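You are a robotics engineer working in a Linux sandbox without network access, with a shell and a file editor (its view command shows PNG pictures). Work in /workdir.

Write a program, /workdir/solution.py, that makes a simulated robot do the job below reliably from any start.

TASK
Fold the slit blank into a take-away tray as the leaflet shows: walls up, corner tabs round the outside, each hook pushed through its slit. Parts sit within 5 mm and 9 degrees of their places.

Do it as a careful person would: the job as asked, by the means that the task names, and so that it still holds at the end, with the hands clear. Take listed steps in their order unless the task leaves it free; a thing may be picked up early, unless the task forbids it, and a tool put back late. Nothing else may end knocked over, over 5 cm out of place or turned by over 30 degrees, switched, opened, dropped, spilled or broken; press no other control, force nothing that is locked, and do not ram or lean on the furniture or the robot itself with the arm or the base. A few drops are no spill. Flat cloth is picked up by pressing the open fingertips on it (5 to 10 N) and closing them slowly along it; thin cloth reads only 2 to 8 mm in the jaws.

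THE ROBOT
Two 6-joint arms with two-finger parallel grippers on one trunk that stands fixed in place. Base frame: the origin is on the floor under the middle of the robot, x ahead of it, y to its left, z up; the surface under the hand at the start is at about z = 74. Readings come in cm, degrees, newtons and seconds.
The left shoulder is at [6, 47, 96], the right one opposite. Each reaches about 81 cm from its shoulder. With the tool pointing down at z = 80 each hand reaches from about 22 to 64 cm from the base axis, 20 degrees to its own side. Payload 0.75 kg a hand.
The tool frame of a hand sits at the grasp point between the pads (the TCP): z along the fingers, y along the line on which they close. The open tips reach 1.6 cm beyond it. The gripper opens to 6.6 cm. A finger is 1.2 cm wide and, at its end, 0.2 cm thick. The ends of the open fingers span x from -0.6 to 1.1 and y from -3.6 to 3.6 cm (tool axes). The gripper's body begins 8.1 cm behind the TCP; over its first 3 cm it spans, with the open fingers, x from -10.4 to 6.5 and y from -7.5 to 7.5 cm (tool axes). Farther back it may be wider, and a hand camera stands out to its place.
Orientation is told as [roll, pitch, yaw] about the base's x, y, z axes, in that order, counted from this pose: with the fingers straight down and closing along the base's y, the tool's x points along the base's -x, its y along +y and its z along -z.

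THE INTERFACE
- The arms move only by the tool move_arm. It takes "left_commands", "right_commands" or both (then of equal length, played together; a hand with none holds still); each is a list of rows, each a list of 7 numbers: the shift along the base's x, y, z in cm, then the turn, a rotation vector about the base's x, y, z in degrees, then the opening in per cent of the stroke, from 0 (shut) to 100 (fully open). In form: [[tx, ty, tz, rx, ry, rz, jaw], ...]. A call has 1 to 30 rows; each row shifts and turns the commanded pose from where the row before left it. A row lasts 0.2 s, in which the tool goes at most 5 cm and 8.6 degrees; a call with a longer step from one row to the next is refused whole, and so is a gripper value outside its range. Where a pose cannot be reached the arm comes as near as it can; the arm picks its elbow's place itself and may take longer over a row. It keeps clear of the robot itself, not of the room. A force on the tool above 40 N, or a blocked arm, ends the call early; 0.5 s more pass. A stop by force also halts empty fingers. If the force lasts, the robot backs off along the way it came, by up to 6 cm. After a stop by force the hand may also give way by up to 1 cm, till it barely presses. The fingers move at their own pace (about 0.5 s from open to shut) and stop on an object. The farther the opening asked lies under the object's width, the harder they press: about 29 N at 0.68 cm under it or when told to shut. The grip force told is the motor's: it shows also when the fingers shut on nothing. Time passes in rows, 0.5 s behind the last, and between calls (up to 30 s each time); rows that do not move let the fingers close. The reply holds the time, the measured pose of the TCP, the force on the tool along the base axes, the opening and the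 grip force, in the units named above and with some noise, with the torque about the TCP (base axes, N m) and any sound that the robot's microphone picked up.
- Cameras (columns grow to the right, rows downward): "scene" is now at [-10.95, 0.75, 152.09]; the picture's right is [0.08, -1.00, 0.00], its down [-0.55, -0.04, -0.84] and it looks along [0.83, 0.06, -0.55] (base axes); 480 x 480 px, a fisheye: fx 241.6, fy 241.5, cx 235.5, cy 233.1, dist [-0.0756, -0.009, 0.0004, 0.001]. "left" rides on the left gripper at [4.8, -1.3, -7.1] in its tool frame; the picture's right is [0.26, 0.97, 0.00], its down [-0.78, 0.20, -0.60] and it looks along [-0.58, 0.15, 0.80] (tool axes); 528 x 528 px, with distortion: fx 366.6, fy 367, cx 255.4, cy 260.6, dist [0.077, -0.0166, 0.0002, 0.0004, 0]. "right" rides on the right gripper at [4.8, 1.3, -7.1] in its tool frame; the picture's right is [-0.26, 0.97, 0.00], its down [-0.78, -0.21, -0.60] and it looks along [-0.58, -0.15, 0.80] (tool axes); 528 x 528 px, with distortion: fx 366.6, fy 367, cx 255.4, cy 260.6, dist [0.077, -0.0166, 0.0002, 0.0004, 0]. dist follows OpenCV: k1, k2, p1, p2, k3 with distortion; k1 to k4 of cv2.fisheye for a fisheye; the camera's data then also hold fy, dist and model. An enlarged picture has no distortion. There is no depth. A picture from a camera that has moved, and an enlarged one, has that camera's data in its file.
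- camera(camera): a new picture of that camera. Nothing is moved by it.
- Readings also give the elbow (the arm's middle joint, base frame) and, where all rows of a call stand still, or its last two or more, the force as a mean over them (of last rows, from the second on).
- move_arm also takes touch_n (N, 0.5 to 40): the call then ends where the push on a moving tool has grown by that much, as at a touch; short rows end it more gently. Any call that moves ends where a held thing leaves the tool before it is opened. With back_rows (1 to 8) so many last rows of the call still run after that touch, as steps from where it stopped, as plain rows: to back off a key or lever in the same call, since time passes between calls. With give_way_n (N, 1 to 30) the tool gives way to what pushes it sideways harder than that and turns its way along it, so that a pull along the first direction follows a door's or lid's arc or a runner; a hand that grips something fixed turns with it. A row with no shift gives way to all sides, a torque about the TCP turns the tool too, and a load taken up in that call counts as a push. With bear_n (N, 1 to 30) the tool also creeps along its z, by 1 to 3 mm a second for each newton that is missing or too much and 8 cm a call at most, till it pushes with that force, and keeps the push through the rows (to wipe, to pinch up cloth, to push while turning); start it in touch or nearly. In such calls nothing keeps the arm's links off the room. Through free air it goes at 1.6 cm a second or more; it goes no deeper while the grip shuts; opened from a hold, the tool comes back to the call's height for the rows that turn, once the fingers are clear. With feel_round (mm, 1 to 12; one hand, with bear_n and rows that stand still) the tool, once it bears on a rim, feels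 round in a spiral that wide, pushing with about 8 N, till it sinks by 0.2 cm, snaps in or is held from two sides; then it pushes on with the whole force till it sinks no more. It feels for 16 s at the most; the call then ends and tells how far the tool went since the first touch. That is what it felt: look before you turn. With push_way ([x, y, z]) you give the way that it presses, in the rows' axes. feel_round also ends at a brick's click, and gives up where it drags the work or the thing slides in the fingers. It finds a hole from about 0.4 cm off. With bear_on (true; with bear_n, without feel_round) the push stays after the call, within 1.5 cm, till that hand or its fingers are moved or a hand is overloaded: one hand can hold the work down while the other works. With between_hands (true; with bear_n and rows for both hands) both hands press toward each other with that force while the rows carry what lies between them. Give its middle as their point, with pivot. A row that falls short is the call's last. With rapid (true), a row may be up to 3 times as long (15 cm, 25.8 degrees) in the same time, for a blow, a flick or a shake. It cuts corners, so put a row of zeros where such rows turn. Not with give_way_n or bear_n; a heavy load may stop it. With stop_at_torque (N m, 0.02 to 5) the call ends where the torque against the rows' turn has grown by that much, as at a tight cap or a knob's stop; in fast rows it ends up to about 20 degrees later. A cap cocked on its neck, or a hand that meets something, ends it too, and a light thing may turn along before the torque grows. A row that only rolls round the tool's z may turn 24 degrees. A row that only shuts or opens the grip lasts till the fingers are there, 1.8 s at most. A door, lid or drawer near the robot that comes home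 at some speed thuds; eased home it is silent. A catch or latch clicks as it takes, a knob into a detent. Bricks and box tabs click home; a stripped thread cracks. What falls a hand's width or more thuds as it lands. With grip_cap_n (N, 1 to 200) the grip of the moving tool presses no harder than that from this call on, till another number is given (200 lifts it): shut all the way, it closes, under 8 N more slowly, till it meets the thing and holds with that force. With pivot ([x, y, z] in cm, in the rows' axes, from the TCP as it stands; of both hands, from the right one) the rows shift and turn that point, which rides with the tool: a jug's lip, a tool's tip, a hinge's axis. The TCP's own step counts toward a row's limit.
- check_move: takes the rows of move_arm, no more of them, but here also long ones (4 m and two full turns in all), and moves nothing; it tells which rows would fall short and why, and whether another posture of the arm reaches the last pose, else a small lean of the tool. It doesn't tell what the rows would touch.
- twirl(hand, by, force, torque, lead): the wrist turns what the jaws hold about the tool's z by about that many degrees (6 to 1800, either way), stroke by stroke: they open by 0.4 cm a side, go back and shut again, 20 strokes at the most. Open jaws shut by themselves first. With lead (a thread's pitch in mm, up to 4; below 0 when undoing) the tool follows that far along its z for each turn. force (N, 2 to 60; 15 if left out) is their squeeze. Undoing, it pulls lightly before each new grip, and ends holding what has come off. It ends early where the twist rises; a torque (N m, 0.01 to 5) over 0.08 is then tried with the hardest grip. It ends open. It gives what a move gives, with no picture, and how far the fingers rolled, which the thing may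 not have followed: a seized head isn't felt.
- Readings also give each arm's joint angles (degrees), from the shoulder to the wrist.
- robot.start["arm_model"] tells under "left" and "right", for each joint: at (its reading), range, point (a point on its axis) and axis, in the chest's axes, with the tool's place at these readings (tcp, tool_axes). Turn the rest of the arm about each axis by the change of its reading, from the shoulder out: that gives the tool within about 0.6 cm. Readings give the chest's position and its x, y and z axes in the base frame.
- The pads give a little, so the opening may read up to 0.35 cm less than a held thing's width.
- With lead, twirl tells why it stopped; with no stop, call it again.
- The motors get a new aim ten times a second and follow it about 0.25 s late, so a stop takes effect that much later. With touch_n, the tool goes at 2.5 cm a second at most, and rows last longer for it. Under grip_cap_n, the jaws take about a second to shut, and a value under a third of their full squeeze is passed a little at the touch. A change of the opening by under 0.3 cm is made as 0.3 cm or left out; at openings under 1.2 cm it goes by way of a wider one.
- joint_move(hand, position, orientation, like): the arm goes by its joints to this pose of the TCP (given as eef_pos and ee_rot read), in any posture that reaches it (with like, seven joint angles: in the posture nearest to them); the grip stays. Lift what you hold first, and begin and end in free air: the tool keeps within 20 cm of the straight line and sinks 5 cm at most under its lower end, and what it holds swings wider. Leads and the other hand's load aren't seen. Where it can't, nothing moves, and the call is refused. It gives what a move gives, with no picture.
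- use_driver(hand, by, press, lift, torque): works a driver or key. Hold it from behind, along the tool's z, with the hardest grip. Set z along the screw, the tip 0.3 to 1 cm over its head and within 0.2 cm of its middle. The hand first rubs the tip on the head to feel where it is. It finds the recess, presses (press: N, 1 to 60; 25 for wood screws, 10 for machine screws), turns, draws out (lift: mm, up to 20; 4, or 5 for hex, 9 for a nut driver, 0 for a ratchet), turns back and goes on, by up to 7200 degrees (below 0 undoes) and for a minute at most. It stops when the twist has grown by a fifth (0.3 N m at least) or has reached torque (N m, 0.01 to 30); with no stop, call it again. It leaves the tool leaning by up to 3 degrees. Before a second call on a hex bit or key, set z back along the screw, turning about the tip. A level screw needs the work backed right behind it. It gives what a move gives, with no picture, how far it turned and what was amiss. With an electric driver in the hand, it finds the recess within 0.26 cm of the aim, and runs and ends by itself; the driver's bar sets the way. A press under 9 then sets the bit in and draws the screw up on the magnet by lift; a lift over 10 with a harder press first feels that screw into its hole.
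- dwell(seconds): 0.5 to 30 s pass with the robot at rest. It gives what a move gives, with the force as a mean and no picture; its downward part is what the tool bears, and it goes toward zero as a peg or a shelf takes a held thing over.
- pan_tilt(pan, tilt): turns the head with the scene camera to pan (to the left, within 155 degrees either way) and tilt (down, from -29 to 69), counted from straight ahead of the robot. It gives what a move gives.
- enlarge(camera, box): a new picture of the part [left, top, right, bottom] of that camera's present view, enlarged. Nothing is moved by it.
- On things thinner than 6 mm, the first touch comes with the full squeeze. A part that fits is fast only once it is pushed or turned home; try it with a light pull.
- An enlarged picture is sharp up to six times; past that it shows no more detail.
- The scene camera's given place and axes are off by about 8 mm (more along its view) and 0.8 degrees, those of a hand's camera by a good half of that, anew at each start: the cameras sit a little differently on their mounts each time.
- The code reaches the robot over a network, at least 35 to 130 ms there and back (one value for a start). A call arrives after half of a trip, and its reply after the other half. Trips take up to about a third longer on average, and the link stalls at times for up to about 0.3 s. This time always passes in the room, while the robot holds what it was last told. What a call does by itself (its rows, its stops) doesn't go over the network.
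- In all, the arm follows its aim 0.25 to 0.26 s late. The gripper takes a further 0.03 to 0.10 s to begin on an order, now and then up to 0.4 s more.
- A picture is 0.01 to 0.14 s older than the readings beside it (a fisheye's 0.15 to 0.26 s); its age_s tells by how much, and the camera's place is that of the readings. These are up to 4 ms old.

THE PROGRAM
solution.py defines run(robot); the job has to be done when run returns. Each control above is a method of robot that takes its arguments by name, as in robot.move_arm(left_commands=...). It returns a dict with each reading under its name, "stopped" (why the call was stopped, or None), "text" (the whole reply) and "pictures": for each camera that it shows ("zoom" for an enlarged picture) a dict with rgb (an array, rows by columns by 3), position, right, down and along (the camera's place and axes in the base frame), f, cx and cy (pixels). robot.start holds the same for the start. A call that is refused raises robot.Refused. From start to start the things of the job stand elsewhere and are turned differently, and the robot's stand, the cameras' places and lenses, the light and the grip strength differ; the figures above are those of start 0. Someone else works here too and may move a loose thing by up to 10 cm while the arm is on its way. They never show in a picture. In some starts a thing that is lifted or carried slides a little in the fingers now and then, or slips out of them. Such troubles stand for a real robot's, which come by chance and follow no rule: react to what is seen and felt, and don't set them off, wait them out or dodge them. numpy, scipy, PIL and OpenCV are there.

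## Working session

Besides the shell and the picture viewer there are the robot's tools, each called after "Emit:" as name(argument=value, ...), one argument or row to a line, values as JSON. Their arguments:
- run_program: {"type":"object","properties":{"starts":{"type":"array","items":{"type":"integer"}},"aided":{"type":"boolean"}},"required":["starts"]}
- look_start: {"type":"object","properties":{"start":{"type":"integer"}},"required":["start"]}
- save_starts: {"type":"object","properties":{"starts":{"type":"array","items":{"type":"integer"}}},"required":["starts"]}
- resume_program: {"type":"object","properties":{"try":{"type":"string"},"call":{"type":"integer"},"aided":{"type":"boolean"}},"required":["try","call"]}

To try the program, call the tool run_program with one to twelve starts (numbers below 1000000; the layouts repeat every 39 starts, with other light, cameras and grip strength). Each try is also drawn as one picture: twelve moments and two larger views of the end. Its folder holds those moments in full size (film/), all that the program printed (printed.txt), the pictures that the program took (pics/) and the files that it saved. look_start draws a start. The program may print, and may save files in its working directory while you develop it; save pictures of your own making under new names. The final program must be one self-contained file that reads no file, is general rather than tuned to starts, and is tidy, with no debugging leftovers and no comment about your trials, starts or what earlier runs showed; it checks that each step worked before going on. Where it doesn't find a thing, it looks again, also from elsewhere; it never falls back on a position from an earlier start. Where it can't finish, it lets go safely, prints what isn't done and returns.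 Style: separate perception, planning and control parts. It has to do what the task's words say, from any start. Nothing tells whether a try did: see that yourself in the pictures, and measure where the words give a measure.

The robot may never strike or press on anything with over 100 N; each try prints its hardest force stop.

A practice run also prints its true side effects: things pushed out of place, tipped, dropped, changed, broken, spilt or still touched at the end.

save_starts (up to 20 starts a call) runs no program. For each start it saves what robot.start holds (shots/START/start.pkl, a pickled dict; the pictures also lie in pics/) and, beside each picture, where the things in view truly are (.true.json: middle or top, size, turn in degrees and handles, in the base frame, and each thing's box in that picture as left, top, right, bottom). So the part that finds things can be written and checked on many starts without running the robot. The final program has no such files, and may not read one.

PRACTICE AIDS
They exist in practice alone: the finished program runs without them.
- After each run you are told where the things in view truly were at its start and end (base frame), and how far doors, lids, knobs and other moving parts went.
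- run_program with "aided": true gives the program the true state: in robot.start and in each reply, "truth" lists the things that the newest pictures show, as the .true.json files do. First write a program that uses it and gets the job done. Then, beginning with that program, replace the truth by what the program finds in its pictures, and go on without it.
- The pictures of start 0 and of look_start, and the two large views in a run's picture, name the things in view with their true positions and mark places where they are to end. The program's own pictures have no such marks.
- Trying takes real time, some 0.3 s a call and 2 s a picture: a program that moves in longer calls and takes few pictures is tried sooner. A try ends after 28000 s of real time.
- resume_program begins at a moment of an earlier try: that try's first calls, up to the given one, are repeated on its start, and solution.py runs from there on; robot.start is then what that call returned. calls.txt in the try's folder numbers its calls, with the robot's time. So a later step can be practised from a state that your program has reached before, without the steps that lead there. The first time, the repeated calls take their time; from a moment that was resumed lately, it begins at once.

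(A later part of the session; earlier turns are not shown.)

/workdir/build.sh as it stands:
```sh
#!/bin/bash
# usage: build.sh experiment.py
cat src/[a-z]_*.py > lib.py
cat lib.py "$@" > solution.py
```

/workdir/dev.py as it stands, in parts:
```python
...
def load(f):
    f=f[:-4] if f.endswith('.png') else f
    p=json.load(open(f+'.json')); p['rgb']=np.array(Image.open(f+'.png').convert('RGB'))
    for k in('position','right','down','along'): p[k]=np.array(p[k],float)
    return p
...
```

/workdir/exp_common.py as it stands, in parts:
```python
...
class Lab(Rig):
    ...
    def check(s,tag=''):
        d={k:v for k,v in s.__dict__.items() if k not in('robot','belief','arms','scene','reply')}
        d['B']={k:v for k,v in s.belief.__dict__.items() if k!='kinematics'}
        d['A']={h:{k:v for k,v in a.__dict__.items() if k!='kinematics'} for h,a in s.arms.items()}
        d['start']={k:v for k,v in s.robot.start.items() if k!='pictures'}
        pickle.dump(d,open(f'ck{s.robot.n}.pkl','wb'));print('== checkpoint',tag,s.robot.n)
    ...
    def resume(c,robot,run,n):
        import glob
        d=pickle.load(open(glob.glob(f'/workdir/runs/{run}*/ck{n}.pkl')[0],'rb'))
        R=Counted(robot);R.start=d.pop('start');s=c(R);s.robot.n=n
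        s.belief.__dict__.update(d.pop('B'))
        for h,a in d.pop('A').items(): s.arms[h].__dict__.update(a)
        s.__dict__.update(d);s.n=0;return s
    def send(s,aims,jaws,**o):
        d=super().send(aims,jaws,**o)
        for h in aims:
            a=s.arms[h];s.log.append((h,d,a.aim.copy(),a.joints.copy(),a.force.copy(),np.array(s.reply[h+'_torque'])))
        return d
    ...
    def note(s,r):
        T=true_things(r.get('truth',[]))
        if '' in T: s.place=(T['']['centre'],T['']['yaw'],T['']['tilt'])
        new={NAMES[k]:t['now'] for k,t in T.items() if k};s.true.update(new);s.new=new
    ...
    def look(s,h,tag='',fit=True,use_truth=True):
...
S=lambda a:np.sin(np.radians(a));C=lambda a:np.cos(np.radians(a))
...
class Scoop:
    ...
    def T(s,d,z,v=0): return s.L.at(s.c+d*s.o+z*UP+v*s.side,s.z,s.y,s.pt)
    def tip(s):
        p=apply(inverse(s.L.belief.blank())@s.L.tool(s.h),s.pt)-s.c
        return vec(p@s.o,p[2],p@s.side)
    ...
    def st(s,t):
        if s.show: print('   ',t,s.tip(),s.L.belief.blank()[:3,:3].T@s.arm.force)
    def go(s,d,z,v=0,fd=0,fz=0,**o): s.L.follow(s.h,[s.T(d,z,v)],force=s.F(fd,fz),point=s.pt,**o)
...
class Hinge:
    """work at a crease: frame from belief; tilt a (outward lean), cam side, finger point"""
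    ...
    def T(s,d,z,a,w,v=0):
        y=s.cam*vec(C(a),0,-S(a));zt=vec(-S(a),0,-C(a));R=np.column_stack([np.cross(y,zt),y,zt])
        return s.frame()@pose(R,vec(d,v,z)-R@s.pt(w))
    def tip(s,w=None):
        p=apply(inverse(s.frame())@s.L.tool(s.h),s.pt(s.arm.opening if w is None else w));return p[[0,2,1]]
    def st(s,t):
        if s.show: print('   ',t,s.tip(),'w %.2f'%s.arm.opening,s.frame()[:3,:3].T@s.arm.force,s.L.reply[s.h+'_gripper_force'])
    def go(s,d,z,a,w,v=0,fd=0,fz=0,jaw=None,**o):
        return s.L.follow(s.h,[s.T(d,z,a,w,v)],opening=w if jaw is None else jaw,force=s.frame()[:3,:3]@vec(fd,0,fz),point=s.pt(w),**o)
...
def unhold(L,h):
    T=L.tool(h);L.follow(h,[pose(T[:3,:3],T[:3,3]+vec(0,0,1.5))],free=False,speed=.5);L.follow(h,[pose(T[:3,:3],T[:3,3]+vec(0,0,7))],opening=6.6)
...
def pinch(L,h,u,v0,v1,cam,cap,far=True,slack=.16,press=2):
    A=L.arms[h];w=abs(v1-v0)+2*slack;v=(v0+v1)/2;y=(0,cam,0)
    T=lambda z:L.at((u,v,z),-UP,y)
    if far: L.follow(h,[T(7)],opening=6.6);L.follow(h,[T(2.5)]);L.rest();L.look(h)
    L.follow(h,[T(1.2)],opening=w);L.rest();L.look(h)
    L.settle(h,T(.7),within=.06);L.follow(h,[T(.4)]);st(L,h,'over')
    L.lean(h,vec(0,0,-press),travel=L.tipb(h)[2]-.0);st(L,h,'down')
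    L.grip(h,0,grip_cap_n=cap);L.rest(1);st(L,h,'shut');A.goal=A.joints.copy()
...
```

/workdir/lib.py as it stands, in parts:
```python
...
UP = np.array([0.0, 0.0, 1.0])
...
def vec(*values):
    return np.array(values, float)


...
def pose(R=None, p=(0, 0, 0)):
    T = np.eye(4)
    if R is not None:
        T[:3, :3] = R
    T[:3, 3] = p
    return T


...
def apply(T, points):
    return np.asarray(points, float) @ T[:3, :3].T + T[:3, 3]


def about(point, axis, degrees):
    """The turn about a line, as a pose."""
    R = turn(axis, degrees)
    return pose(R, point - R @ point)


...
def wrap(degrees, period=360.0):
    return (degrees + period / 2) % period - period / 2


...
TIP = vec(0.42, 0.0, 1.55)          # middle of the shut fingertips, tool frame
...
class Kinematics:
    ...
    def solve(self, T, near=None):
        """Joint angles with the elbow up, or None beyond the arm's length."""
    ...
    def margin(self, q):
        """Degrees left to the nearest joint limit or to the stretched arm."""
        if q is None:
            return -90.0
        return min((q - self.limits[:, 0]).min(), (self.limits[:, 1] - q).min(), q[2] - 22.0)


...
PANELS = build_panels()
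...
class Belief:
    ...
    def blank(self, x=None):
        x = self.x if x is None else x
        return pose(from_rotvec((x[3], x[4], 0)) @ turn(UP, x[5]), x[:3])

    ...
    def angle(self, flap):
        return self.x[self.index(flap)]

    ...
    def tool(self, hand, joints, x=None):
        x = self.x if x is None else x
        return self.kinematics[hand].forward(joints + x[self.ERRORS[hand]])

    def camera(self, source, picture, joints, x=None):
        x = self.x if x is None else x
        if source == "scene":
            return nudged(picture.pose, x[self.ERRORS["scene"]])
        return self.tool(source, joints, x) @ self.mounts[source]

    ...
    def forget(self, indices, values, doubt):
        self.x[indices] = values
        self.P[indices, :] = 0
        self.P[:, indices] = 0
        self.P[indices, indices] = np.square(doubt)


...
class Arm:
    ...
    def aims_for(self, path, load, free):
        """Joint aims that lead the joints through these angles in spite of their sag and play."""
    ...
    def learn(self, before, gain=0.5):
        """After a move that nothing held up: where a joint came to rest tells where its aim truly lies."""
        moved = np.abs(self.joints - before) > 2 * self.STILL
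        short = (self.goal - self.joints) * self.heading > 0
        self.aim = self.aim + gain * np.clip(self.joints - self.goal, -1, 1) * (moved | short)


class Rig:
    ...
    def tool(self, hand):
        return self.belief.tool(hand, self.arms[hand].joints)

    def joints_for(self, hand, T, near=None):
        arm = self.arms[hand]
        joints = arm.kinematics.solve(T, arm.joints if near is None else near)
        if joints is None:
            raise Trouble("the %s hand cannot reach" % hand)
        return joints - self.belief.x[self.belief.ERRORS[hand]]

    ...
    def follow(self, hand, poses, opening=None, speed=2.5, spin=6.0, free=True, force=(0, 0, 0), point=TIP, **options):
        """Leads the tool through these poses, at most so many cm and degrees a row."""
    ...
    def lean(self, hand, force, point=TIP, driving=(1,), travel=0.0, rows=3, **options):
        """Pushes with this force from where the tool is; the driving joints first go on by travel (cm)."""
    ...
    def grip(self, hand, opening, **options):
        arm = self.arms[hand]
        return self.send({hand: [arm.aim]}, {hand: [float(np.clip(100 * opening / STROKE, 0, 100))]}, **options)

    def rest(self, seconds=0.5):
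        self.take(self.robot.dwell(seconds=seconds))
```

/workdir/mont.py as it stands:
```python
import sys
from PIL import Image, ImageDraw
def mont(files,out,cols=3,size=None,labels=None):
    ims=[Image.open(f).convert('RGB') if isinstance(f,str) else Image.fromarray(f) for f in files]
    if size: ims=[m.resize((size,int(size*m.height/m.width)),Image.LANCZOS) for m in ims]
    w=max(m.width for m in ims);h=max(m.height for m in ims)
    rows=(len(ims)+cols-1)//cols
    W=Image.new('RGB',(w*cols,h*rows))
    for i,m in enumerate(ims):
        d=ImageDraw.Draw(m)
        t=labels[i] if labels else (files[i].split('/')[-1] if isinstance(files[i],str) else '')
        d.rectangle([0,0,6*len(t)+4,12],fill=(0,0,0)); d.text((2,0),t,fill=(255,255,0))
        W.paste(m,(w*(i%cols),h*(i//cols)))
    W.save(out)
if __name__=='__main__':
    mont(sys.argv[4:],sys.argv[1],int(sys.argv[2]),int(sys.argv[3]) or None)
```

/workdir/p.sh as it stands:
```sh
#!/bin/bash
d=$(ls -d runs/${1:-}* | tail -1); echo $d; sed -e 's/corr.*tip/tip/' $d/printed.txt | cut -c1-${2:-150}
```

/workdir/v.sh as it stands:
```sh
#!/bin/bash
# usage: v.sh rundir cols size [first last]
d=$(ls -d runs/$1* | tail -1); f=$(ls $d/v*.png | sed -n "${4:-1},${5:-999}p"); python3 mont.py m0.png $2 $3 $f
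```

```bash
cd /workdir; cat top.py; cat dev.py; python3 - <<'E'
import json,glob
for s in range(39):
    t=json.load(open(glob.glob(f'shots/{s}/pics/*scene.true.json')[0]))
    t=t if isinstance(t,list) else t.get('things',t)
    b=[x for x in t if x['name']=='slit tray blank'][0];l=[x for x in t if 'leaflet' in x['name']]
    print(s,b['centre'][:2],b['yaw'],[(x['centre'],x['yaw'],x['size']) for x in l],[x['name'] for x in t if 'slit' not in x['name'] and 'leaflet' not in x['name']])
E
```

```text
from lib import *
import pickle,json,sys
from PIL import Image
tiles=[]
for n in range(39):
    st=pickle.load(open(f'shots/{n}/start.pkl','rb'));p=Picture(st['pictures']['scene'])
    k=2.0;ys=np.arange(50,-50,-1/k);xs=np.arange(85,0,-1/k)
    X,Y=np.meshgrid(xs,ys,indexing='ij');P=np.c_[X.ravel(),Y.ravel(),np.full(X.size,74)]
    uv=p.pixels(apply(inverse(p.pose),P)).reshape(*X.shape,2).astype(np.float32)
    im=cv2.remap(p.rgb,uv[...,0],uv[...,1],cv2.INTER_LINEAR)
    im=(255*(im/255.)**.7).astype(np.uint8).copy()
    px=lambda q:(int((50-q[1])*k),int((85-q[0])*k))
    for t in json.load(open(f'shots/{n}/pics/000_scene.true.json'))['things']:
        if t['name'] in('slit tray blank','tray leaflet'):
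            a,b=(19.6,14.7) if 'blank' in t['name'] else (t['size'][0]/2,t['size'][1]/2)
            R=turn(UP,t['yaw']);c=[px(R@vec(a*i,b*j,0)+t['centre']) for i,j in((1,1),(1,-1),(-1,-1),(-1,1))]
            cv2.polylines(im,[np.array(c)],True,(255,0,0) if 'blank' in t['name'] else (255,255,0),1)
    cv2.line(im,px((24,50)),px((24,-50)),(0,255,0));cv2.putText(im,str(n),(3,14),0,.5,(255,0,255),2)
    tiles.append(im)
tiles.append(tiles[0]*0)
Image.fromarray(np.vstack([np.hstack(tiles[i*8:i*8+8]) for i in range(5)])).save('m0.png')
import json,numpy as np,cv2,glob,os,pickle
from PIL import Image
from scipy.spatial.transform import Rotation as Rot
from scipy.ndimage import map_coordinates
from scipy.optimize import least_squares
def load(f):
    f=f[:-4] if f.endswith('.png') else f
    p=json.load(open(f+'.json')); p['rgb']=np.array(Image.open(f+'.png').convert('RGB'))
    for k in('position','right','down','along'): p[k]=np.array(p[k],float)
    return p
def plot(series,w=320,h=240,title='',line=False):
    """series: list of (x,y)"""
    im=np.full((h,w,3),255,np.uint8)
    X=np.concatenate([np.asarray(s[0],float) for s in series]);Y=np.concatenate([np.asarray(s[1],float) for s in series])
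    x0,x1,y0,y1=X.min(),X.max()+1e-9,Y.min(),Y.max()+1e-9
    f=lambda x,y:(int(35+(x-x0)/(x1-x0)*(w-42)),int(h-18-(y-y0)/(y1-y0)*(h-36)))
    if y0<0<y1: cv2.line(im,f(x0,0),f(x1,0),(190,190,190))
    if x0<0<x1: cv2.line(im,f(0,y0),f(0,y1),(190,190,190))
    for (x,y),c in zip(series,[(0,0,220),(220,0,0),(0,150,0),(200,140,0),(150,0,150),(0,150,150)]*3):
        P=[f(a,b) for a,b in zip(x,y)]
        for p in P: cv2.circle(im,p,2,c,-1)
        if line: cv2.polylines(im,[np.array(P)],False,c)
    T=lambda t,p:cv2.putText(im,t,p,0,.36,(0,0,0))
    T(f'{y1:.2f}',(0,24));T(f'{y0:.2f}',(0,h-18));T(f'{x0:.1f}',(30,h-4));T(f'{x1:.1f}',(w-40,h-4));T(title,(60,12))
    return im
def overlay(fit):
    im=fit.picture.rgb.copy()
    if not hasattr(fit,'uv'): return im
    for u,h,c,l in zip(fit.uv,fit.hit,fit.on_card,fit.lit):
        col=((0,255,255) if c else (0,255,0)) if h else ((255,0,0) if l else (120,120,120))
        cv2.circle(im,(int(u[0]*16),int(u[1]*16)),16,col,-1,cv2.LINE_AA,4)
    return im
def true_place(truth):
    T={t['name'][16:]:t for t in truth if t['name'].startswith('slit')}
    b=T[''];c=np.array(b['centre']);yaw=b['yaw']
    if yaw>0: yaw-=180
    return c,yaw
0 [37.1, 12.6] -69.0 [([66.5, 14.8, 87.3], -75.0, [42.0, 19.3, 26.5])] []
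1 [29.6, -2.6] -107.0 [([61.1, -18.7, 87.3], -88.0, [42.0, 19.3, 26.5])] []
2 [35.3, 4.4] -80.0 [([72.1, -5.3, 87.3], -78.0, [42.0, 19.3, 26.5])] []
3 [31.4, 0.0] -108.0 [([57.9, -21.7, 87.3], -111.0, [42.0, 19.3, 26.5])] []
4 [30.4, 0.1] -70.0 [] []
5 [28.1, 0.3] -79.0 [([58.6, 8.2, 87.3], -91.0, [42.0, 19.3, 26.5])] []
6 [34.8, 9.0] -94.0 [([71.4, 0.0, 87.3], -72.0, [42.0, 19.3, 26.5])] []
7 [37.9, -16.8] -122.0 [([66.6, -21.6, 87.3], -124.0, [42.0, 19.3, 26.5])] []
8 [42.9, 13.3] -101.0 [] []
9 [35.9, 8.7] -111.0 [([67.2, 18.8, 87.3], -97.0, [42.0, 19.3, 26.5])] []
10 [37.5, -2.6] 88.0 [([67.3, -0.5, 87.3], -86.0, [42.0, 19.3, 26.5])] []
11 [38.3, -2.1] -88.0 [([66.1, -13.9, 87.3], -110.0, [42.0, 19.3, 26.5])] []
12 [32.7, 5.7] -92.0 [] []
13 [46.5, 6.8] -91.0 [] []
14 [28.9, 12.9] -95.0 [([64.3, 24.5, 87.3], -107.0, [42.0, 19.3, 26.5])] []
15 [31.5, 3.5] -94.0 [([59.5, -9.8, 87.3], -88.0, [42.0, 19.3, 26.5])] []
16 [35.8, 10.2] -62.0 [([67.4, 23.0, 87.3], -78.0, [42.0, 19.3, 26.5])] []
17 [35.0, -1.8] -116.0 [([58.6, -20.7, 87.3], -100.0, [42.0, 19.3, 26.5])] []
18 [37.3, 1.6] -82.0 [([66.2, -5.2, 87.3], -84.0, [42.0, 19.3, 26.5])] []
19 [40.6, 6.5] -106.0 [] []
20 [26.9, 10.9] -71.0 [([66.2, 18.6, 87.3], -91.0, [42.0, 19.3, 26.5])] []
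21 [31.2, 15.1] -70.0 [([64.2, 12.0, 87.3], -81.0, [42.0, 19.3, 26.5])] []
22 [41.5, 1.9] -114.0 [([70.3, -3.4, 87.3], -112.0, [42.0, 19.3, 26.5])] []
23 [34.4, 6.0] -105.0 [([68.3, -1.0, 87.3], -72.0, [42.0, 19.3, 26.5])] []
24 [45.3, 0.8] -90.0 [] []
25 [38.0, -2.4] -79.0 [([68.9, -6.0, 87.3], -96.0, [42.0, 19.3, 26.5])] []
26 [29.4, 20.6] -83.0 [([58.3, 23.1, 87.3], -81.0, [42.0, 19.3, 26.5])] []
27 [39.6, 4.8] -121.0 [([71.4, -12.2, 87.3], -81.0, [42.0, 19.3, 26.5])] []
28 [36.2, -20.8] -110.0 [([65.2, -36.5, 87.3], -137.0, [42.0, 19.3, 26.5])] []
29 [29.7, -4.5] -121.0 [([69.7, -1.4, 87.3], -120.0, [42.0, 19.3, 26.5])] []
30 [39.8, -0.1] -101.0 [([73.0, 6.2, 87.3], -90.0, [42.0, 19.3, 26.5])] []
31 [34.7, 5.6] -84.0 [([62.9, 3.8, 87.3], -78.0, [42.0, 19.3, 26.5])] []
32 [34.2, 7.1] -99.0 [([66.0, 3.2, 87.3], -98.0, [42.0, 19.3, 26.5])] []
33 [35.4, 0.9] -87.0 [] []
34 [39.9, 11.9] -76.0 [([69.4, 27.2, 87.3], -95.0, [42.0, 19.3, 26.5])] []
35 [41.0, 9.5] -109.0 [([73.6, 10.4, 87.3], -98.0, [42.0, 19.3, 26.5])] []
36 [28.7, 4.1] -81.0 [([66.9, 9.4, 87.3], -70.0, [42.0, 19.3, 26.5])] []
37 [37.6, -0.1] -117.0 [([73.5, -0.6, 87.3], -119.0, [42.0, 19.3, 26.5])] []
38 [42.7, 8.9] -99.0 [] []
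```

```bash
cd /workdir; python3 top.py
```

```text
(no output)
```

View /workdir/m0.png

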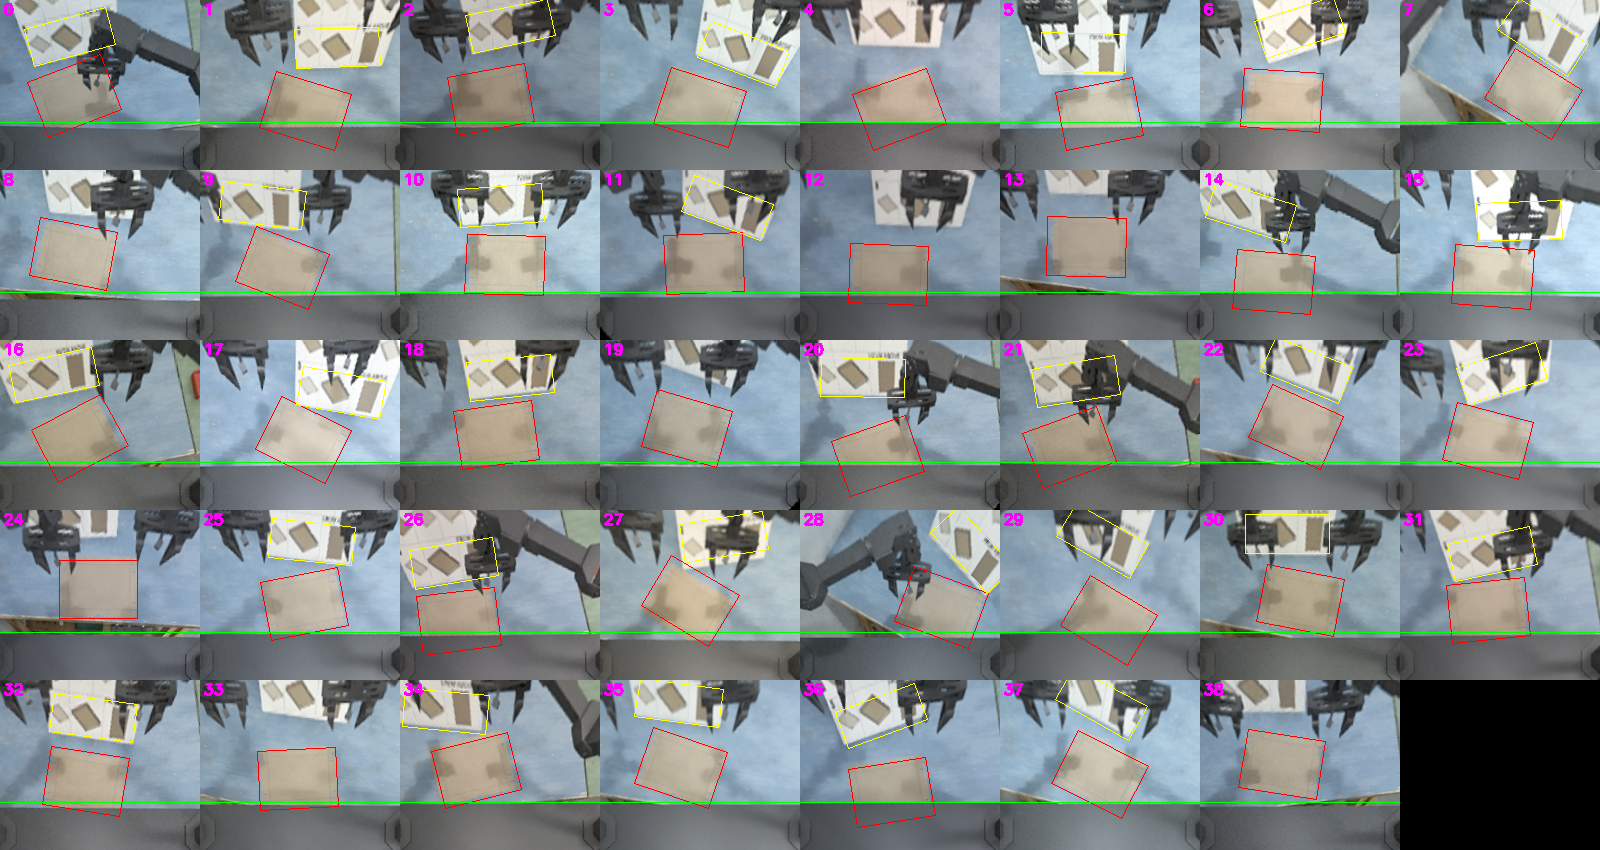

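```bash
cd /workdir; cat >> exp_common.py <<'E'
def resync(L,h,tag='',doubt=(.3,.3,1.5)):
    """aided: place from truth, then fit"""
    L.note(L.robot.camera(camera=h));c,yaw,_=L.place;B=L.belief;yaw=B.x[5]+wrap(yaw-B.x[5],180)
    B.forget([0,1,5],[c[0],c[1],yaw],[.1,.1,.5]);return L.look(h,tag)
def pin(L,h,flap,along,cam,a=15,d=1.1,F=16):
    s=Hinge(L,h,flap,along,cam)
    s.go(d,7,a,0,jaw=6.6);L.rest();L.look(h,'pin');s.go(d,2,a,0);s.go(d,.6,a,0)
    L.lean(h,vec(0,0,-3),travel=s.tip()[1]-.1);L.lean(h,vec(0,0,-F));s.st('pinned');return s
def book(L,h,flap,tops,follow=0,pics=True,other=None,least=None,step=1.5,back=0):
    A=L.arms[h];T0=L.tool(h);p=PANELS[flap];B=L.belief.blank();c=apply(B,p.crease);ax=-B[:3,:3]@p.axis;tip=apply(T0,TIP);t0=0;A.goal=A.joints.copy()
    def P(t):
        q=apply(about(c,ax,t),tip);return about(q,ax,t*follow)@pose(None,q-tip)@T0
    for t1 in tops:
        ts=np.linspace(t0,t1,int(abs(t1-t0)/step)+2)[1:]
        if t0==0: ts=np.r_[.2,.4,.7,1,ts[ts>1]]
        ok=L.follow(h,[P(t) for t in ts],free=False,force=vec(0,0,.7));t0=t1;st(L,h,'to %d'%t1)
        if pics: L.look(other or h,'book %d'%t1,fit=False)
        if not ok or (least and A.opening<least): return False
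    L.rest(3);L.follow(h,[P(t) for t in np.linspace(t0,back,int(t0/3)+2)[1:]],free=False);st(L,h,'back')
    return True
def fork(L,h,flap,along,cam,a=0,deep=1.2,pics=True):
    s=Hinge(L,h,flap,along,cam);t0=L.belief.angle(flap);ez=3.79*S(t0)+.08;ed=3.79*C(t0)
    w=5;s.go(ed+.8,6,a,w);L.rest();L.look(h,'fork');t0=L.belief.angle(flap);ez=3.79*S(t0)+.08;ed=3.79*C(t0)
    z=max(.3,ez-deep);hh=(ez-z)/C(a+5);s.go(ed+.8,z+.5,a,w);s.go(ed+.6,z,a,w);s.st('beside')
    def at(t,w):   # the outer finger's face carries the edge
        return s.T(3.79*C(t)-hh*S(a+5)+.08*S(t),3.79*S(t)+.08-hh*C(a+5),a,w)
    gap=lambda t:max(0,hh*np.tan(np.radians(85-a-t))+.16/S(min(90,t+a)))
    w0=min(w,gap(t0)+.3);L.follow(h,[at(t0,w0)],opening=w0,free=False,speed=.3);s.st('caught')
    if pics: L.look(h,'caught',fit=False)
    ts=np.linspace(t0,85-a,9)[1:];A=s.arm;path=[];q=None
    for t in ts: q=L.joints_for(h,pose(None,(0,0,.15))@at(t,gap(t)),q);path.append(q)
    jaws=[100*gap(t)/6.6 if t<75-a else 0 for t in ts]
    aims=A.aims_for(path,np.zeros(6),False)
    for i in (0,4):
        L.send({h:aims[i:i+4]},{h:jaws[i:i+4]});s.st('forked')
        if pics: L.look(h,'forked',fit=False)
    return s
E
cat > e15.py <<'E'
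def run(robot):
    L=Lab.resume(robot,'030',8);unhold(L,'right')
    L.follow('right',[L.at((10,-5,8),-UP,(0,-1,0))])
    pin(L,'left',('end',-1),3,1);L.check('pinned')
    pinch(L,'right',17.07,-10.8,-8.02,-1,4);L.check('pinched')
    ok=book(L,'right',('end',-1),(8,16,28,42),follow=.3,other='left',least=2.2,back=1)
    L.grip('right',3.2,grip_cap_n=200);unhold(L,'right');unhold(L,'left');resync(L,'left','after book');L.check('booked')
    if L.belief.angle(('end',-1))>10:
        fork(L,'left',('end',-1),0,1,a=25);L.check('forked')
E
./build.sh exp_common.py e15.py
```

```text
(no output)
```

Emit:
resume_program(
  try="030_start2",
  call=8,
  aided=true,
)

```text
start 2: the program ran to its end; ended at 50 s after 35 calls; force stops 0; side effects: none; picture: runs/039_start2/film.png
truly, at the start (base frame, cm): slit tray blank middle [35.3, 4.4, 74.1], turned -80.0 degrees; slit tray blank right end wall middle [38.3, -12.2, 74.1], turned to 0.0 degrees (shut 90.0, open 0.0); slit tray blank front right corner tab middle [25.5, -14.4, 74.1], turned to 0.0 degrees (shut 90.0, open 0.0); slit tray blank left end wall middle [32.4, 21.1, 74.1], turned to 0.0 degrees (shut 90.0, open 0.0); slit tray blank front side wall middle [22.8, 2.2, 74.1], turned to 0.0 degrees (shut 90.0, open 0.0); slit tray blank back left corner tab middle [45.1, 23.3, 74.1], turned to 0.0 degrees (shut 90.0, open 0.0); slit tray blank back right corner tab middle [51.0, -9.9, 74.1], turned to 0.0 degrees (shut 90.0, open 0.0); slit tray blank back left hook middle [44.7, 25.4, 74.1], turned to 0.0 degrees (shut 90.0, open 0.0); slit tray blank back right hook middle [51.4, -12.0, 74.1], turned to 0.0 degrees (shut 90.0, open 0.0); slit tray blank back side wall middle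 [47.9, 6.7, 74.1], turned to 0.0 degrees (shut 90.0, open 0.0); tray leaflet middle [72.1, -5.3, 87.3], turned -78.0 degrees
truly, at the end (base frame, cm): slit tray blank middle [35.3, 4.1, 74.1], turned -80.0 degrees; slit tray blank left end wall middle [32.3, 20.8, 74.1], turned to 0.0 degrees (shut 90.0, open 0.0); slit tray blank front side wall middle [22.7, 1.9, 74.1], turned to 0.0 degrees (shut 90.0, open 0.0); slit tray blank back left corner tab middle [45.0, 22.9, 74.1], turned to 0.0 degrees (shut 90.0, open 0.0); slit tray blank back left hook middle [44.6, 25.1, 74.1], turned to -0.0 degrees (shut 90.0, open 0.0); slit tray blank back side wall middle [47.9, 6.3, 74.1], turned to 0.0 degrees (shut 90.0, open 0.0); slit tray blank right end wall middle [38.2, -12.6, 74.1], turned to 0.0 degrees (shut 90.0, open 0.0); slit tray blank front right corner tab middle [25.5, -14.7, 74.1], turned to 0.0 degrees (shut 90.0, open 0.0); tray leaflet middle [72.1, -5.3, 87.3], turned -78.0 degrees
truly, parts that move: slit tray blank right end wall turns from 90 (shut) to 0 (open) degrees: 0 at the start, 0 to 0 on the way, 0 at the end; slit tray blank front right corner tab turns from 90 (shut) to 0 (open) degrees: 0 at the start, 0 to 0 on the way, 0 at the end; slit tray blank left end wall turns from 90 (shut) to 0 (open) degrees: 0 at the start, 0 to 0 on the way, 0 at the end; slit tray blank front side wall turns from 90 (shut) to 0 (open) degrees: 0 at the start, 0 to 0 on the way, 0 at the end; slit tray blank back left corner tab turns from 90 (shut) to 0 (open) degrees: 0 at the start, 0 to 0 on the way, 0 at the end; slit tray blank back right corner tab turns from 90 (shut) to 0 (open) degrees: 0 at the start, 0 to 0 on the way, 0 at the end; slit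 tray blank back left hook turns from 90 (shut) to 0 (open) degrees: 0 at the start, 0 to 0 on the way, -0 at the end; slit tray blank back right hook turns from 90 (shut) to 0 (open) degrees: 0 at the start, 0 to 0 on the way, 0 at the end
 27.8 ] 19.6
== checkpoint pinned 18
CUT None ['right hand out of reach, approached as far as the arm can: row 1 (row 1: joint 6 at its end (1 is at the shoulder); short by 2.0 cm and 5.0 degrees)']
CUT None ['right hand out of reach, approached as far as the arm can: row 1 (row 1: joint 6 at its end (1 is at the shoulder); short by 1.5 cm and 5.0 degrees)']
 right 150 0.88 corr [-0.4   0.37  0.22  0.56 -1.02  0.76] tip [-1.29  0.39  8.73]  ([35.3, 4.1, 74.1], -80.0, 0)
CUT None ['right hand out of reach, approached as far as the arm can: row 1 (row 1: joint 6 at its end (1 is at the shoulder); short by 1.5 cm and 5.0 degrees)']
 right 154 0.83 corr [-0.   -0.01 -0.01  0.02  0.01  0.02] tip [-1.09  0.38  9.14]  ([35.3, 4.1, 74.1], -80.0, 0)
CUT None ['right hand out of reach, approached as far as the arm can: row 1 (row 1: joint 6 at its end (1 is at the shoulder); short by 1.5 cm and 5.0 degrees)']
CUT None ['right hand out of reach, approached as far as the arm can: row 1 (row 1: joint 6 at its end (1 is at the shoulder); short by 1.4 cm and 5.0 degrees)']
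CUT None ['right hand out of reach, approached as far as the arm can: row 1 (row 1: joint 6 at its end (1 is at the shoulder); short by 1.4 cm and 4.0 degrees)']
CUT None ['right hand out of reach, approached as far as the arm can: row 1 (row 1: joint 6 at its end (1 is at the shoulder); short by 1.4 cm and 4.0 degrees)']
CUT None ['right hand out of reach, approached as far as the arm can: row 1 (row 1: joint 6 at its end (1 is at the shoulder); short by 1.4 cm and 4.0 degrees)']
CUT None ['right hand out of reach, approached as far as the arm can: row 1 (row 1: joint 6 at its end (1 is at the shoulder); short by 1.3 cm and 5.0 degrees)']
    over [-0.11  0.55 11.59] w 3.10 [-8.65  9.38 -3.8 ] 0.0
    down [ 2.05 -1.19  2.21] w 3.10 [-1.57  1.48  3.9 ] 0.1
    shut [ 2.04 -1.29  2.01] w 0.00 [-1.72  1.81  3.3 ] 0.1
== checkpoint pinched 34
CUT None ['right hand out of reach, approached as far as the arm can: row 8 (row 8: joint 6 at its end (1 is at the shoulder); short by 0.6 cm and 1.0 degrees)']
    to 8 [ 1.63 -0.93  5.16] w 0.00 [-0.49 -0.52 -7.1 ] 0.0
book 8  ([35.3, 4.1, 74.1], -80.0, 0)
CUT None ['right hand out of reach, approached as far as the arm can: row 2 (row 2: joint 6 at its end (1 is at the shoulder); short by 2.1 cm and 1.0 degrees)']
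after book left 212 0.98 corr [-0.08 -0.1   0.07 -0.1   0.06  0.14] tip [-16.29  -3.02   7.53]  ([35.3, 4.1, 74.1], -80.0, 0)
== checkpoint booked 43
```

```bash
cd /workdir; cat >> exp_common.py <<'E'
def travel(L,h,T,opening=None):
    A=L.arms[h];q=A.kinematics.solve(T)-L.belief.x[L.belief.ERRORS[h]];q0=A.joints;n=int(np.abs(q-q0).max()/6)+1
    print('travel',h,q,'margin %.0f'%A.kinematics.margin(q))
    path=[q0+(q-q0)*k/n for k in range(1,n+1)];jaw=A.jaw if opening is None else 100*opening/6.6
    if L.send({h:A.aims_for(path,np.zeros(6),True)},{h:[jaw]*n}): A.learn(q0)
E
cat > e15.py <<'E'
def run(robot):
    L=Lab.resume(robot,'030',8);unhold(L,'right');print(L.arms['right'].kinematics.limits,L.arms['right'].joints)
    travel(L,'right',L.at((15,-9,8),-UP,(0,-1,0)))
    pin(L,'left',('end',-1),3,1);L.check('pinned')
    pinch(L,'right',17.07,-10.8,-8.02,-1,4);L.check('pinched')
    ok=book(L,'right',('end',-1),(8,16,28,42),follow=.3,other='left',least=2.2,back=1)
    L.grip('right',3.2,grip_cap_n=200);unhold(L,'right');unhold(L,'left');resync(L,'left','after book');L.check('booked')
    if L.belief.angle(('end',-1))>10:
        fork(L,'left',('end',-1),0,1,a=25);L.check('forked')
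E
./build.sh exp_common.py e15.py
```

```text
(no output)
```

Emit:
resume_program(
  try="030_start2",
  call=8,
  aided=true,
)

```text
start 2: the program ran to its end; ended at 57 s after 35 calls; force stops 0; side effects: none; picture: runs/040_start2/film.png
truly, at the start (base frame, cm): slit tray blank middle [35.3, 4.4, 74.1], turned -80.0 degrees; slit tray blank right end wall middle [38.3, -12.2, 74.1], turned to 0.0 degrees (shut 90.0, open 0.0); slit tray blank front right corner tab middle [25.5, -14.4, 74.1], turned to 0.0 degrees (shut 90.0, open 0.0); slit tray blank left end wall middle [32.4, 21.1, 74.1], turned to 0.0 degrees (shut 90.0, open 0.0); slit tray blank front side wall middle [22.8, 2.2, 74.1], turned to 0.0 degrees (shut 90.0, open 0.0); slit tray blank back left corner tab middle [45.1, 23.3, 74.1], turned to 0.0 degrees (shut 90.0, open 0.0); slit tray blank back right corner tab middle [51.0, -9.9, 74.1], turned to 0.0 degrees (shut 90.0, open 0.0); slit tray blank back left hook middle [44.7, 25.4, 74.1], turned to 0.0 degrees (shut 90.0, open 0.0); slit tray blank back right hook middle [51.4, -12.0, 74.1], turned to 0.0 degrees (shut 90.0, open 0.0); slit tray blank back side wall middle [47.9, 6.7, 74.1], turned to 0.0 degrees (shut 90.0, open 0.0); tray leaflet middle [72.1, -5.3, 87.3], turned -78.0 degrees
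truly, at the end (base frame, cm): slit tray blank middle [35.2, 4.1, 74.1], turned -80.0 degrees; slit tray blank left end wall middle [32.3, 20.8, 74.1], turned to 0.0 degrees (shut 90.0, open 0.0); slit tray blank front left corner tab middle [19.5, 18.5, 74.1], turned to 0.0 degrees (shut 90.0, open 0.0); slit tray blank front left hook middle [19.2, 20.6, 74.1], turned to -0.0 degrees (shut 90.0, open 0.0); slit tray blank front right corner tab middle [25.4, -14.7, 74.1], turned to 0.0 degrees (shut 90.0, open 0.0); slit tray blank front right hook middle [25.8, -16.8, 74.1], turned to -0.0 degrees (shut 90.0, open 0.0); slit tray blank right end wall middle [38.2, -12.6, 74.1], turned to -0.0 degrees (shut 90.0, open 0.0); slit tray blank back left corner tab middle [45.0, 23.0, 74.1], turned to 0.0 degrees (shut 90.0, open 0.0); slit tray blank back left hook middle [44.6, 25.1, 74.1], turned to -0.0 degrees (shut 90.0, open 0.0); slit tray blank front side wall middle [22.6, 1.9, 74.1], turned to 0.0 degrees (shut 90.0, open 0.0); slit tray blank back side wall middle [47.8, 6.4, 74.1], turned to 0.0 degrees (shut 90.0, open 0.0); tray leaflet middle [72.1, -5.3, 87.3], turned -78.0 degrees
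truly, parts that move: slit tray blank right end wall turns from 90 (shut) to 0 (open) degrees: 0 at the start, 0 to 0 on the way, -0 at the end; slit tray blank front right corner tab turns from 90 (shut) to 0 (open) degrees: 0 at the start, 0 to 0 on the way, 0 at the end; slit tray blank left end wall turns from 90 (shut) to 0 (open) degrees: 0 at the start, 0 to 0 on the way, 0 at the end; slit tray blank front side wall turns from 90 (shut) to 0 (open) degrees: 0 at the start, 0 to 0 on the way, 0 at the end; slit tray blank back left corner tab turns from 90 (shut) to 0 (open) degrees: 0 at the start, 0 to 0 on the way, 0 at the end; slit tray blank back right corner tab turns from 90 (shut) to 0 (open) degrees: 0 at the start, 0 to 0 on the way, 0 at the end; slit tray blank back left hook turns from 90 (shut) to 0 (open) degrees: 0 at the start, 0 to 0 on the way, -0 at the end; slit tray blank back right hook turns from 90 (shut) to 0 (open) degrees: 0 at the start, 0 to 0 on the way, 0 at the end
[[-175.  175.]
 [-104.   70.]
 [   2.  178.]
 [-175.  175.]
 [-105.  126.]
 [-175.  175.]] [ 53.59  50.28  62.54  35.55  45.95 116.83]
travel right [ 57.59  23.19 102.58   0.52  53.1  -39.97] margin 47
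pin left 207 0.98 corr [ 0.35 -0.03  0.48 -1.22  0.36  1.66] tip [-16.01  -2.62   7.42]  ([35.2, 4.2, 74.1], -80.0, 0)
    pinned [1.09 0.63 0.04] w 0.00 [ 1.55 -0.98 26.5 ] 19.6
== checkpoint pinned 18
 right 185 0.91 corr [-0.44  0.43 -0.09  1.24  0.38  1.57] tip [16.55 -9.96  2.24]  ([35.3, 4.0, 74.1], -80.0, 0)
 right 122 0.71 corr [-0.04  0.02  0.04  0.08 -0.15 -0.02] tip [17.01 -9.42  1.15]  ([35.3, 4.0, 74.1], -80.0, 0)
    over [17.08 -9.39  0.4 ] w 3.10 [-0.77  0.24  4.5 ] 0.1
    down [17.23 -9.53 -0.04] w 3.10 [ 1.67 -0.9   4.7 ] 0.1
    shut [17.19 -9.58 -0.04] w 2.09 [ 0.37 -0.78 12.7 ] 3.1
== checkpoint pinched 34
    to 8 [16.77 -9.39  4.51] w 0.00 [ 0.13 -0.43 -6.5 ] 21.1
book 8  ([35.3, 4.0, 74.1], -80.0, 0)
after book left 208 0.97 corr [-0.09 -0.1   0.06 -0.07  0.02 -0.12] tip [-16.17  -2.96   7.58]  ([35.2, 4.1, 74.1], -80.0, 0)
== checkpoint booked 43
```

```bash
cd /workdir; ./p.sh "" 170
```

```text
runs/040_start2
[[-175.  175.]
 [-104.   70.]
 [   2.  178.]
 [-175.  175.]
 [-105.  126.]
 [-175.  175.]] [ 53.59  50.28  62.54  35.55  45.95 116.83]
travel right [ 57.59  23.19 102.58   0.52  53.1  -39.97] margin 47
pin left 207 0.98 tip [-16.01  -2.62   7.42]  ([35.2, 4.2, 74.1], -80.0, 0)
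    pinned [1.09 0.63 0.04] w 0.00 [ 1.55 -0.98 26.5 ] 19.6
== checkpoint pinned 18
 right 185 0.91 tip [16.55 -9.96  2.24]  ([35.3, 4.0, 74.1], -80.0, 0)
 right 122 0.71 tip [17.01 -9.42  1.15]  ([35.3, 4.0, 74.1], -80.0, 0)
    over [17.08 -9.39  0.4 ] w 3.10 [-0.77  0.24  4.5 ] 0.1
    down [17.23 -9.53 -0.04] w 3.10 [ 1.67 -0.9   4.7 ] 0.1
    shut [17.19 -9.58 -0.04] w 2.09 [ 0.37 -0.78 12.7 ] 3.1
== checkpoint pinched 34
    to 8 [16.77 -9.39  4.51] w 0.00 [ 0.13 -0.43 -6.5 ] 21.1
book 8  ([35.3, 4.0, 74.1], -80.0, 0)
after book left 208 0.97 tip [-16.17  -2.96   7.58]  ([35.2, 4.1, 74.1], -80.0, 0)
== checkpoint booked 43
```

```bash
cd /workdir; ./v.sh 040 3 440
```

```text
(no output)
```

View /workdir/m0.png

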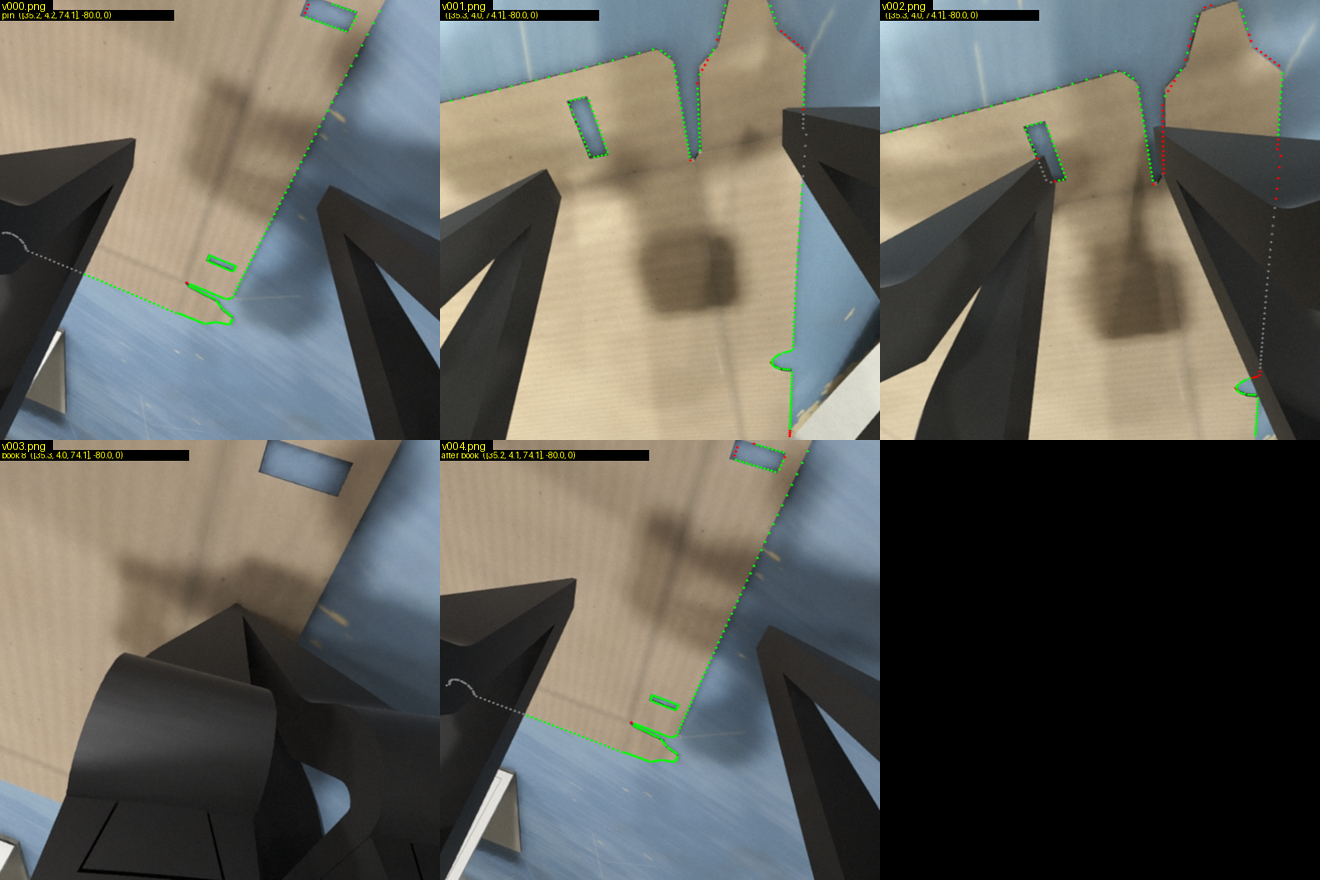

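```bash
cd /workdir; cat >> exp_common.py <<'E'
def land(L,h,T,point=TIP,press=2,high=.5,bias=.17,within=.05):
    """T: pose at contact"""
    A=L.arms[h];T=pose(None,(0,0,-bias))@T;p=apply(T,point);r=p-A.kinematics.shoulder;rad=np.hypot(*r[:2]);way=np.r_[r[:2]/rad*-r[2]/rad,1]
    up=lambda k:pose(None,way*k)@T
    L.follow(h,[up(high+.35)]);L.follow(h,[up(high)])
    for k in range(4):
        d=apply(L.tool(h),point)-p;miss=d-way*d[2]
        if np.hypot(*miss[:2])<within: break
        L.follow(h,[up(high+.35)]);L.follow(h,[up(high)])
    print('    land',k,miss)
    L.lean(h,vec(0,0,-press),point,travel=apply(L.tool(h),point)[2]-p[2])
def pinch(L,h,u,v0,v1,cam,cap,far=True,slack=.16,press=2):
    A=L.arms[h];w=abs(v1-v0)+2*slack;v=(v0+v1)/2;y=(0,cam,0)
    T=lambda z:L.at((u,v,z),-UP,y)
    if far: L.follow(h,[T(7)],opening=6.6);L.follow(h,[T(2.5)]);L.rest();L.look(h)
    L.follow(h,[T(1.2)],opening=w);L.rest();L.look(h)
    land(L,h,T(0),press=press);st(L,h,'down')
    L.grip(h,0,grip_cap_n=cap);L.rest(1);st(L,h,'shut');A.goal=A.joints.copy()
def pin(L,h,flap,along,cam,a=15,d=1.1,F=16):
    s=Hinge(L,h,flap,along,cam)
    s.go(d,7,a,0,jaw=6.6);s.go(d,2,a,0,jaw=6.6);L.rest();L.look(h,'pin')
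    L.grip(h,0);land(L,h,s.T(d,.16,a,0),within=.3);L.lean(h,vec(0,0,-F));s.st('pinned');return s
E
cat > e15.py <<'E'
def run(robot):
    L=Lab.resume(robot,'030',8);unhold(L,'right')
    travel(L,'right',L.at((15,-9,8),-UP,(0,-1,0)))
    pinch(L,'right',17.07,-10.8,-8.02,-1,4);L.check('pinched')
    if L.arms['right'].opening<2.5: return
    pin(L,'left',('end',-1),5,1);L.check('pinned')
    ok=book(L,'right',('end',-1),(8,16,28,42),follow=.3,other='left',least=2.2,back=1)
    L.grip('right',3.2,grip_cap_n=200);unhold(L,'right');unhold(L,'left');resync(L,'left','after book');L.check('booked')
    if L.belief.angle(('end',-1))>10:
        fork(L,'left',('end',-1),0,1,a=25);L.check('forked')
E
./build.sh exp_common.py e15.py
```

```text
(no output)
```

Emit:
resume_program(
  try="030_start2",
  call=8,
  aided=true,
)

```text
start 2: the program ran to its end; ended at 68 s after 43 calls; force stops 0; side effects: none; picture: runs/041_start2/film.png
truly, at the start (base frame, cm): slit tray blank middle [35.3, 4.4, 74.1], turned -80.0 degrees; slit tray blank right end wall middle [38.3, -12.2, 74.1], turned to 0.0 degrees (shut 90.0, open 0.0); slit tray blank front right corner tab middle [25.5, -14.4, 74.1], turned to 0.0 degrees (shut 90.0, open 0.0); slit tray blank left end wall middle [32.4, 21.1, 74.1], turned to 0.0 degrees (shut 90.0, open 0.0); slit tray blank front side wall middle [22.8, 2.2, 74.1], turned to 0.0 degrees (shut 90.0, open 0.0); slit tray blank back left corner tab middle [45.1, 23.3, 74.1], turned to 0.0 degrees (shut 90.0, open 0.0); slit tray blank back right corner tab middle [51.0, -9.9, 74.1], turned to 0.0 degrees (shut 90.0, open 0.0); slit tray blank back left hook middle [44.7, 25.4, 74.1], turned to 0.0 degrees (shut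 90.0, open 0.0); slit tray blank back right hook middle [51.4, -12.0, 74.1], turned to 0.0 degrees (shut 90.0, open 0.0); slit tray blank back side wall middle [47.9, 6.7, 74.1], turned to 0.0 degrees (shut 90.0, open 0.0); tray leaflet middle [72.1, -5.3, 87.3], turned -78.0 degrees
truly, at the end (base frame, cm): slit tray blank middle [35.0, 4.3, 74.1], turned -80.0 degrees; slit tray blank left end wall middle [32.1, 21.0, 74.4], turned to 7.8 degrees (shut 90.0, open 0.0); slit tray blank front right corner tab middle [25.1, -14.5, 74.2], turned to 0.0 degrees (shut 90.0, open 0.0); slit tray blank front right hook middle [25.5, -16.6, 74.2], turned to -0.0 degrees (shut 90.0, open 0.0); slit tray blank front left hook middle [19.1, 20.5, 75.8], turned to 0.0 degrees (shut 90.0, open 0.0); slit tray blank front left corner tab middle [19.4, 18.5, 74.8], turned to 26.8 degrees (shut 90.0, open 0.0); slit tray blank right end wall middle [37.9, -12.4, 74.1], turned to 1.0 degrees (shut 90.0, open 0.0); slit tray blank back left hook middle [44.4, 25.0, 75.4], turned to -0.0 degrees (shut 90.0, open 0.0); slit tray blank back left corner tab middle [44.8, 23.0, 74.7], turned to 20.8 degrees (shut 90.0, open 0.0); slit tray blank front side wall middle [22.4, 2.1, 74.2], turned to 1.3 degrees (shut 90.0, open 0.0); slit tray blank back side wall middle [47.6, 6.5, 74.1], turned to 0.3 degrees (shut 90.0, open 0.0); tray leaflet middle [72.1, -5.3, 87.3], turned -78.0 degrees
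truly, parts that move: slit tray blank right end wall turns from 90 (shut) to 0 (open) degrees: 0 at the start, -1.3 to 3.3 on the way, 1 at the end; slit tray blank front right corner tab turns from 90 (shut) to 0 (open) degrees: 0 at the start, 0 to 0 on the way, 0 at the end; slit tray blank left end wall turns from 90 (shut) to 0 (open) degrees: 0 at the start, 0 to 39.2 on the way, 7.8 at the end; slit tray blank front side wall turns from 90 (shut) to 0 (open) degrees: 0 at the start, 0 to 1.4 on the way, 1.3 at the end; slit tray blank back left corner tab turns from 90 (shut) to 0 (open) degrees: 0 at the start, 0 to 20.8 on the way, 20.8 at the end; slit tray blank back right corner tab turns from 90 (shut) to 0 (open) degrees: 0 at the start, 0 to 0 on the way, 0 at the end; slit tray blank back left hook turns from 90 (shut) to 0 (open) degrees: 0 at the start, 0 to 0 on the way, -0 at the end; slit tray blank back right hook turns from 90 (shut) to 0 (open) degrees: 0 at the start, 0 to 0 on the way, 0 at the end
travel right [ 57.59  23.19 102.58   0.52  53.1  -39.97] margin 47
 right 184 0.90 corr [-0.36  0.31 -0.11  1.23  0.44  1.29] tip [16.6  -9.89  2.29]  ([35.2, 4.2, 74.1], -80.0, 0)
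 right 125 0.74 corr [-0.05  0.03  0.04  0.04 -0.17  0.01] tip [16.99 -9.49  1.14]  ([35.2, 4.2, 74.1], -80.0, 0)
    land 1 [-0.02 -0.03  0.  ]
    down [17.05 -9.43 -0.24] w 3.08 [ 1.96 -2.17  5.4 ] 0.2
    shut [17.08 -9.53 -0.25] w 2.81 [ 2.59 -3.8   6.  ] 4.8
== checkpoint pinched 25
pin left 194 0.95 corr [ 0.37  0.04  0.42 -0.95  0.01  2.11] tip [-16.14  -4.57   2.33]  ([35.1, 4.2, 74.1], -80.0, 0)
    land 0 [-0.03 -0.18  0.  ]
    pinned [ 0.58  0.61 -0.15] w 0.00 [ 0.06 -0.21 24.3 ] 19.7
== checkpoint pinned 34
    to 8 [16.72 -9.54  4.15] w 2.81 [ 0.1  -0.02 -8.4 ] 5.2
book 8 E-=8 E+=-1 S-=1 ([35.1, 4.3, 76.2], -80.0, 8)
    to 16 [15.8  -9.56  8.6 ] w 2.81 [-1.91  0.13 -8.5 ] 5.2
book 16 E-=15 E+=-1 S-=1 ([35.0, 4.7, 78.3], -80.0, 16)
    to 28 [13.4  -9.61 14.71] w 2.81 [ 8.52 -7.58 -2.1 ] 4.9
book 28 E-=26 S-=1 ([34.8, 5.8, 81.1], -80.0, 27)
    to 42 [ 9.01 -9.6  21.19] w 2.81 [11.23 -7.75 -4.9 ] 5.5
book 42 E-=39 S-=1 ([34.5, 7.8, 84.2], -80.0, 41)
    back [17.21 -9.41  0.24] w 2.81 [-2.    1.36  3.2 ] 5.9
after book left 171 0.83 corr [-0.1  -0.2   0.08 -0.38  0.09 -0.2 ] tip [-15.43  -4.59   7.67] E-=8 E+=1 T-+=21 S-=1 ([35.0, 4.3, 74.1], -80.0, 0)
== checkpoint booked 51
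```

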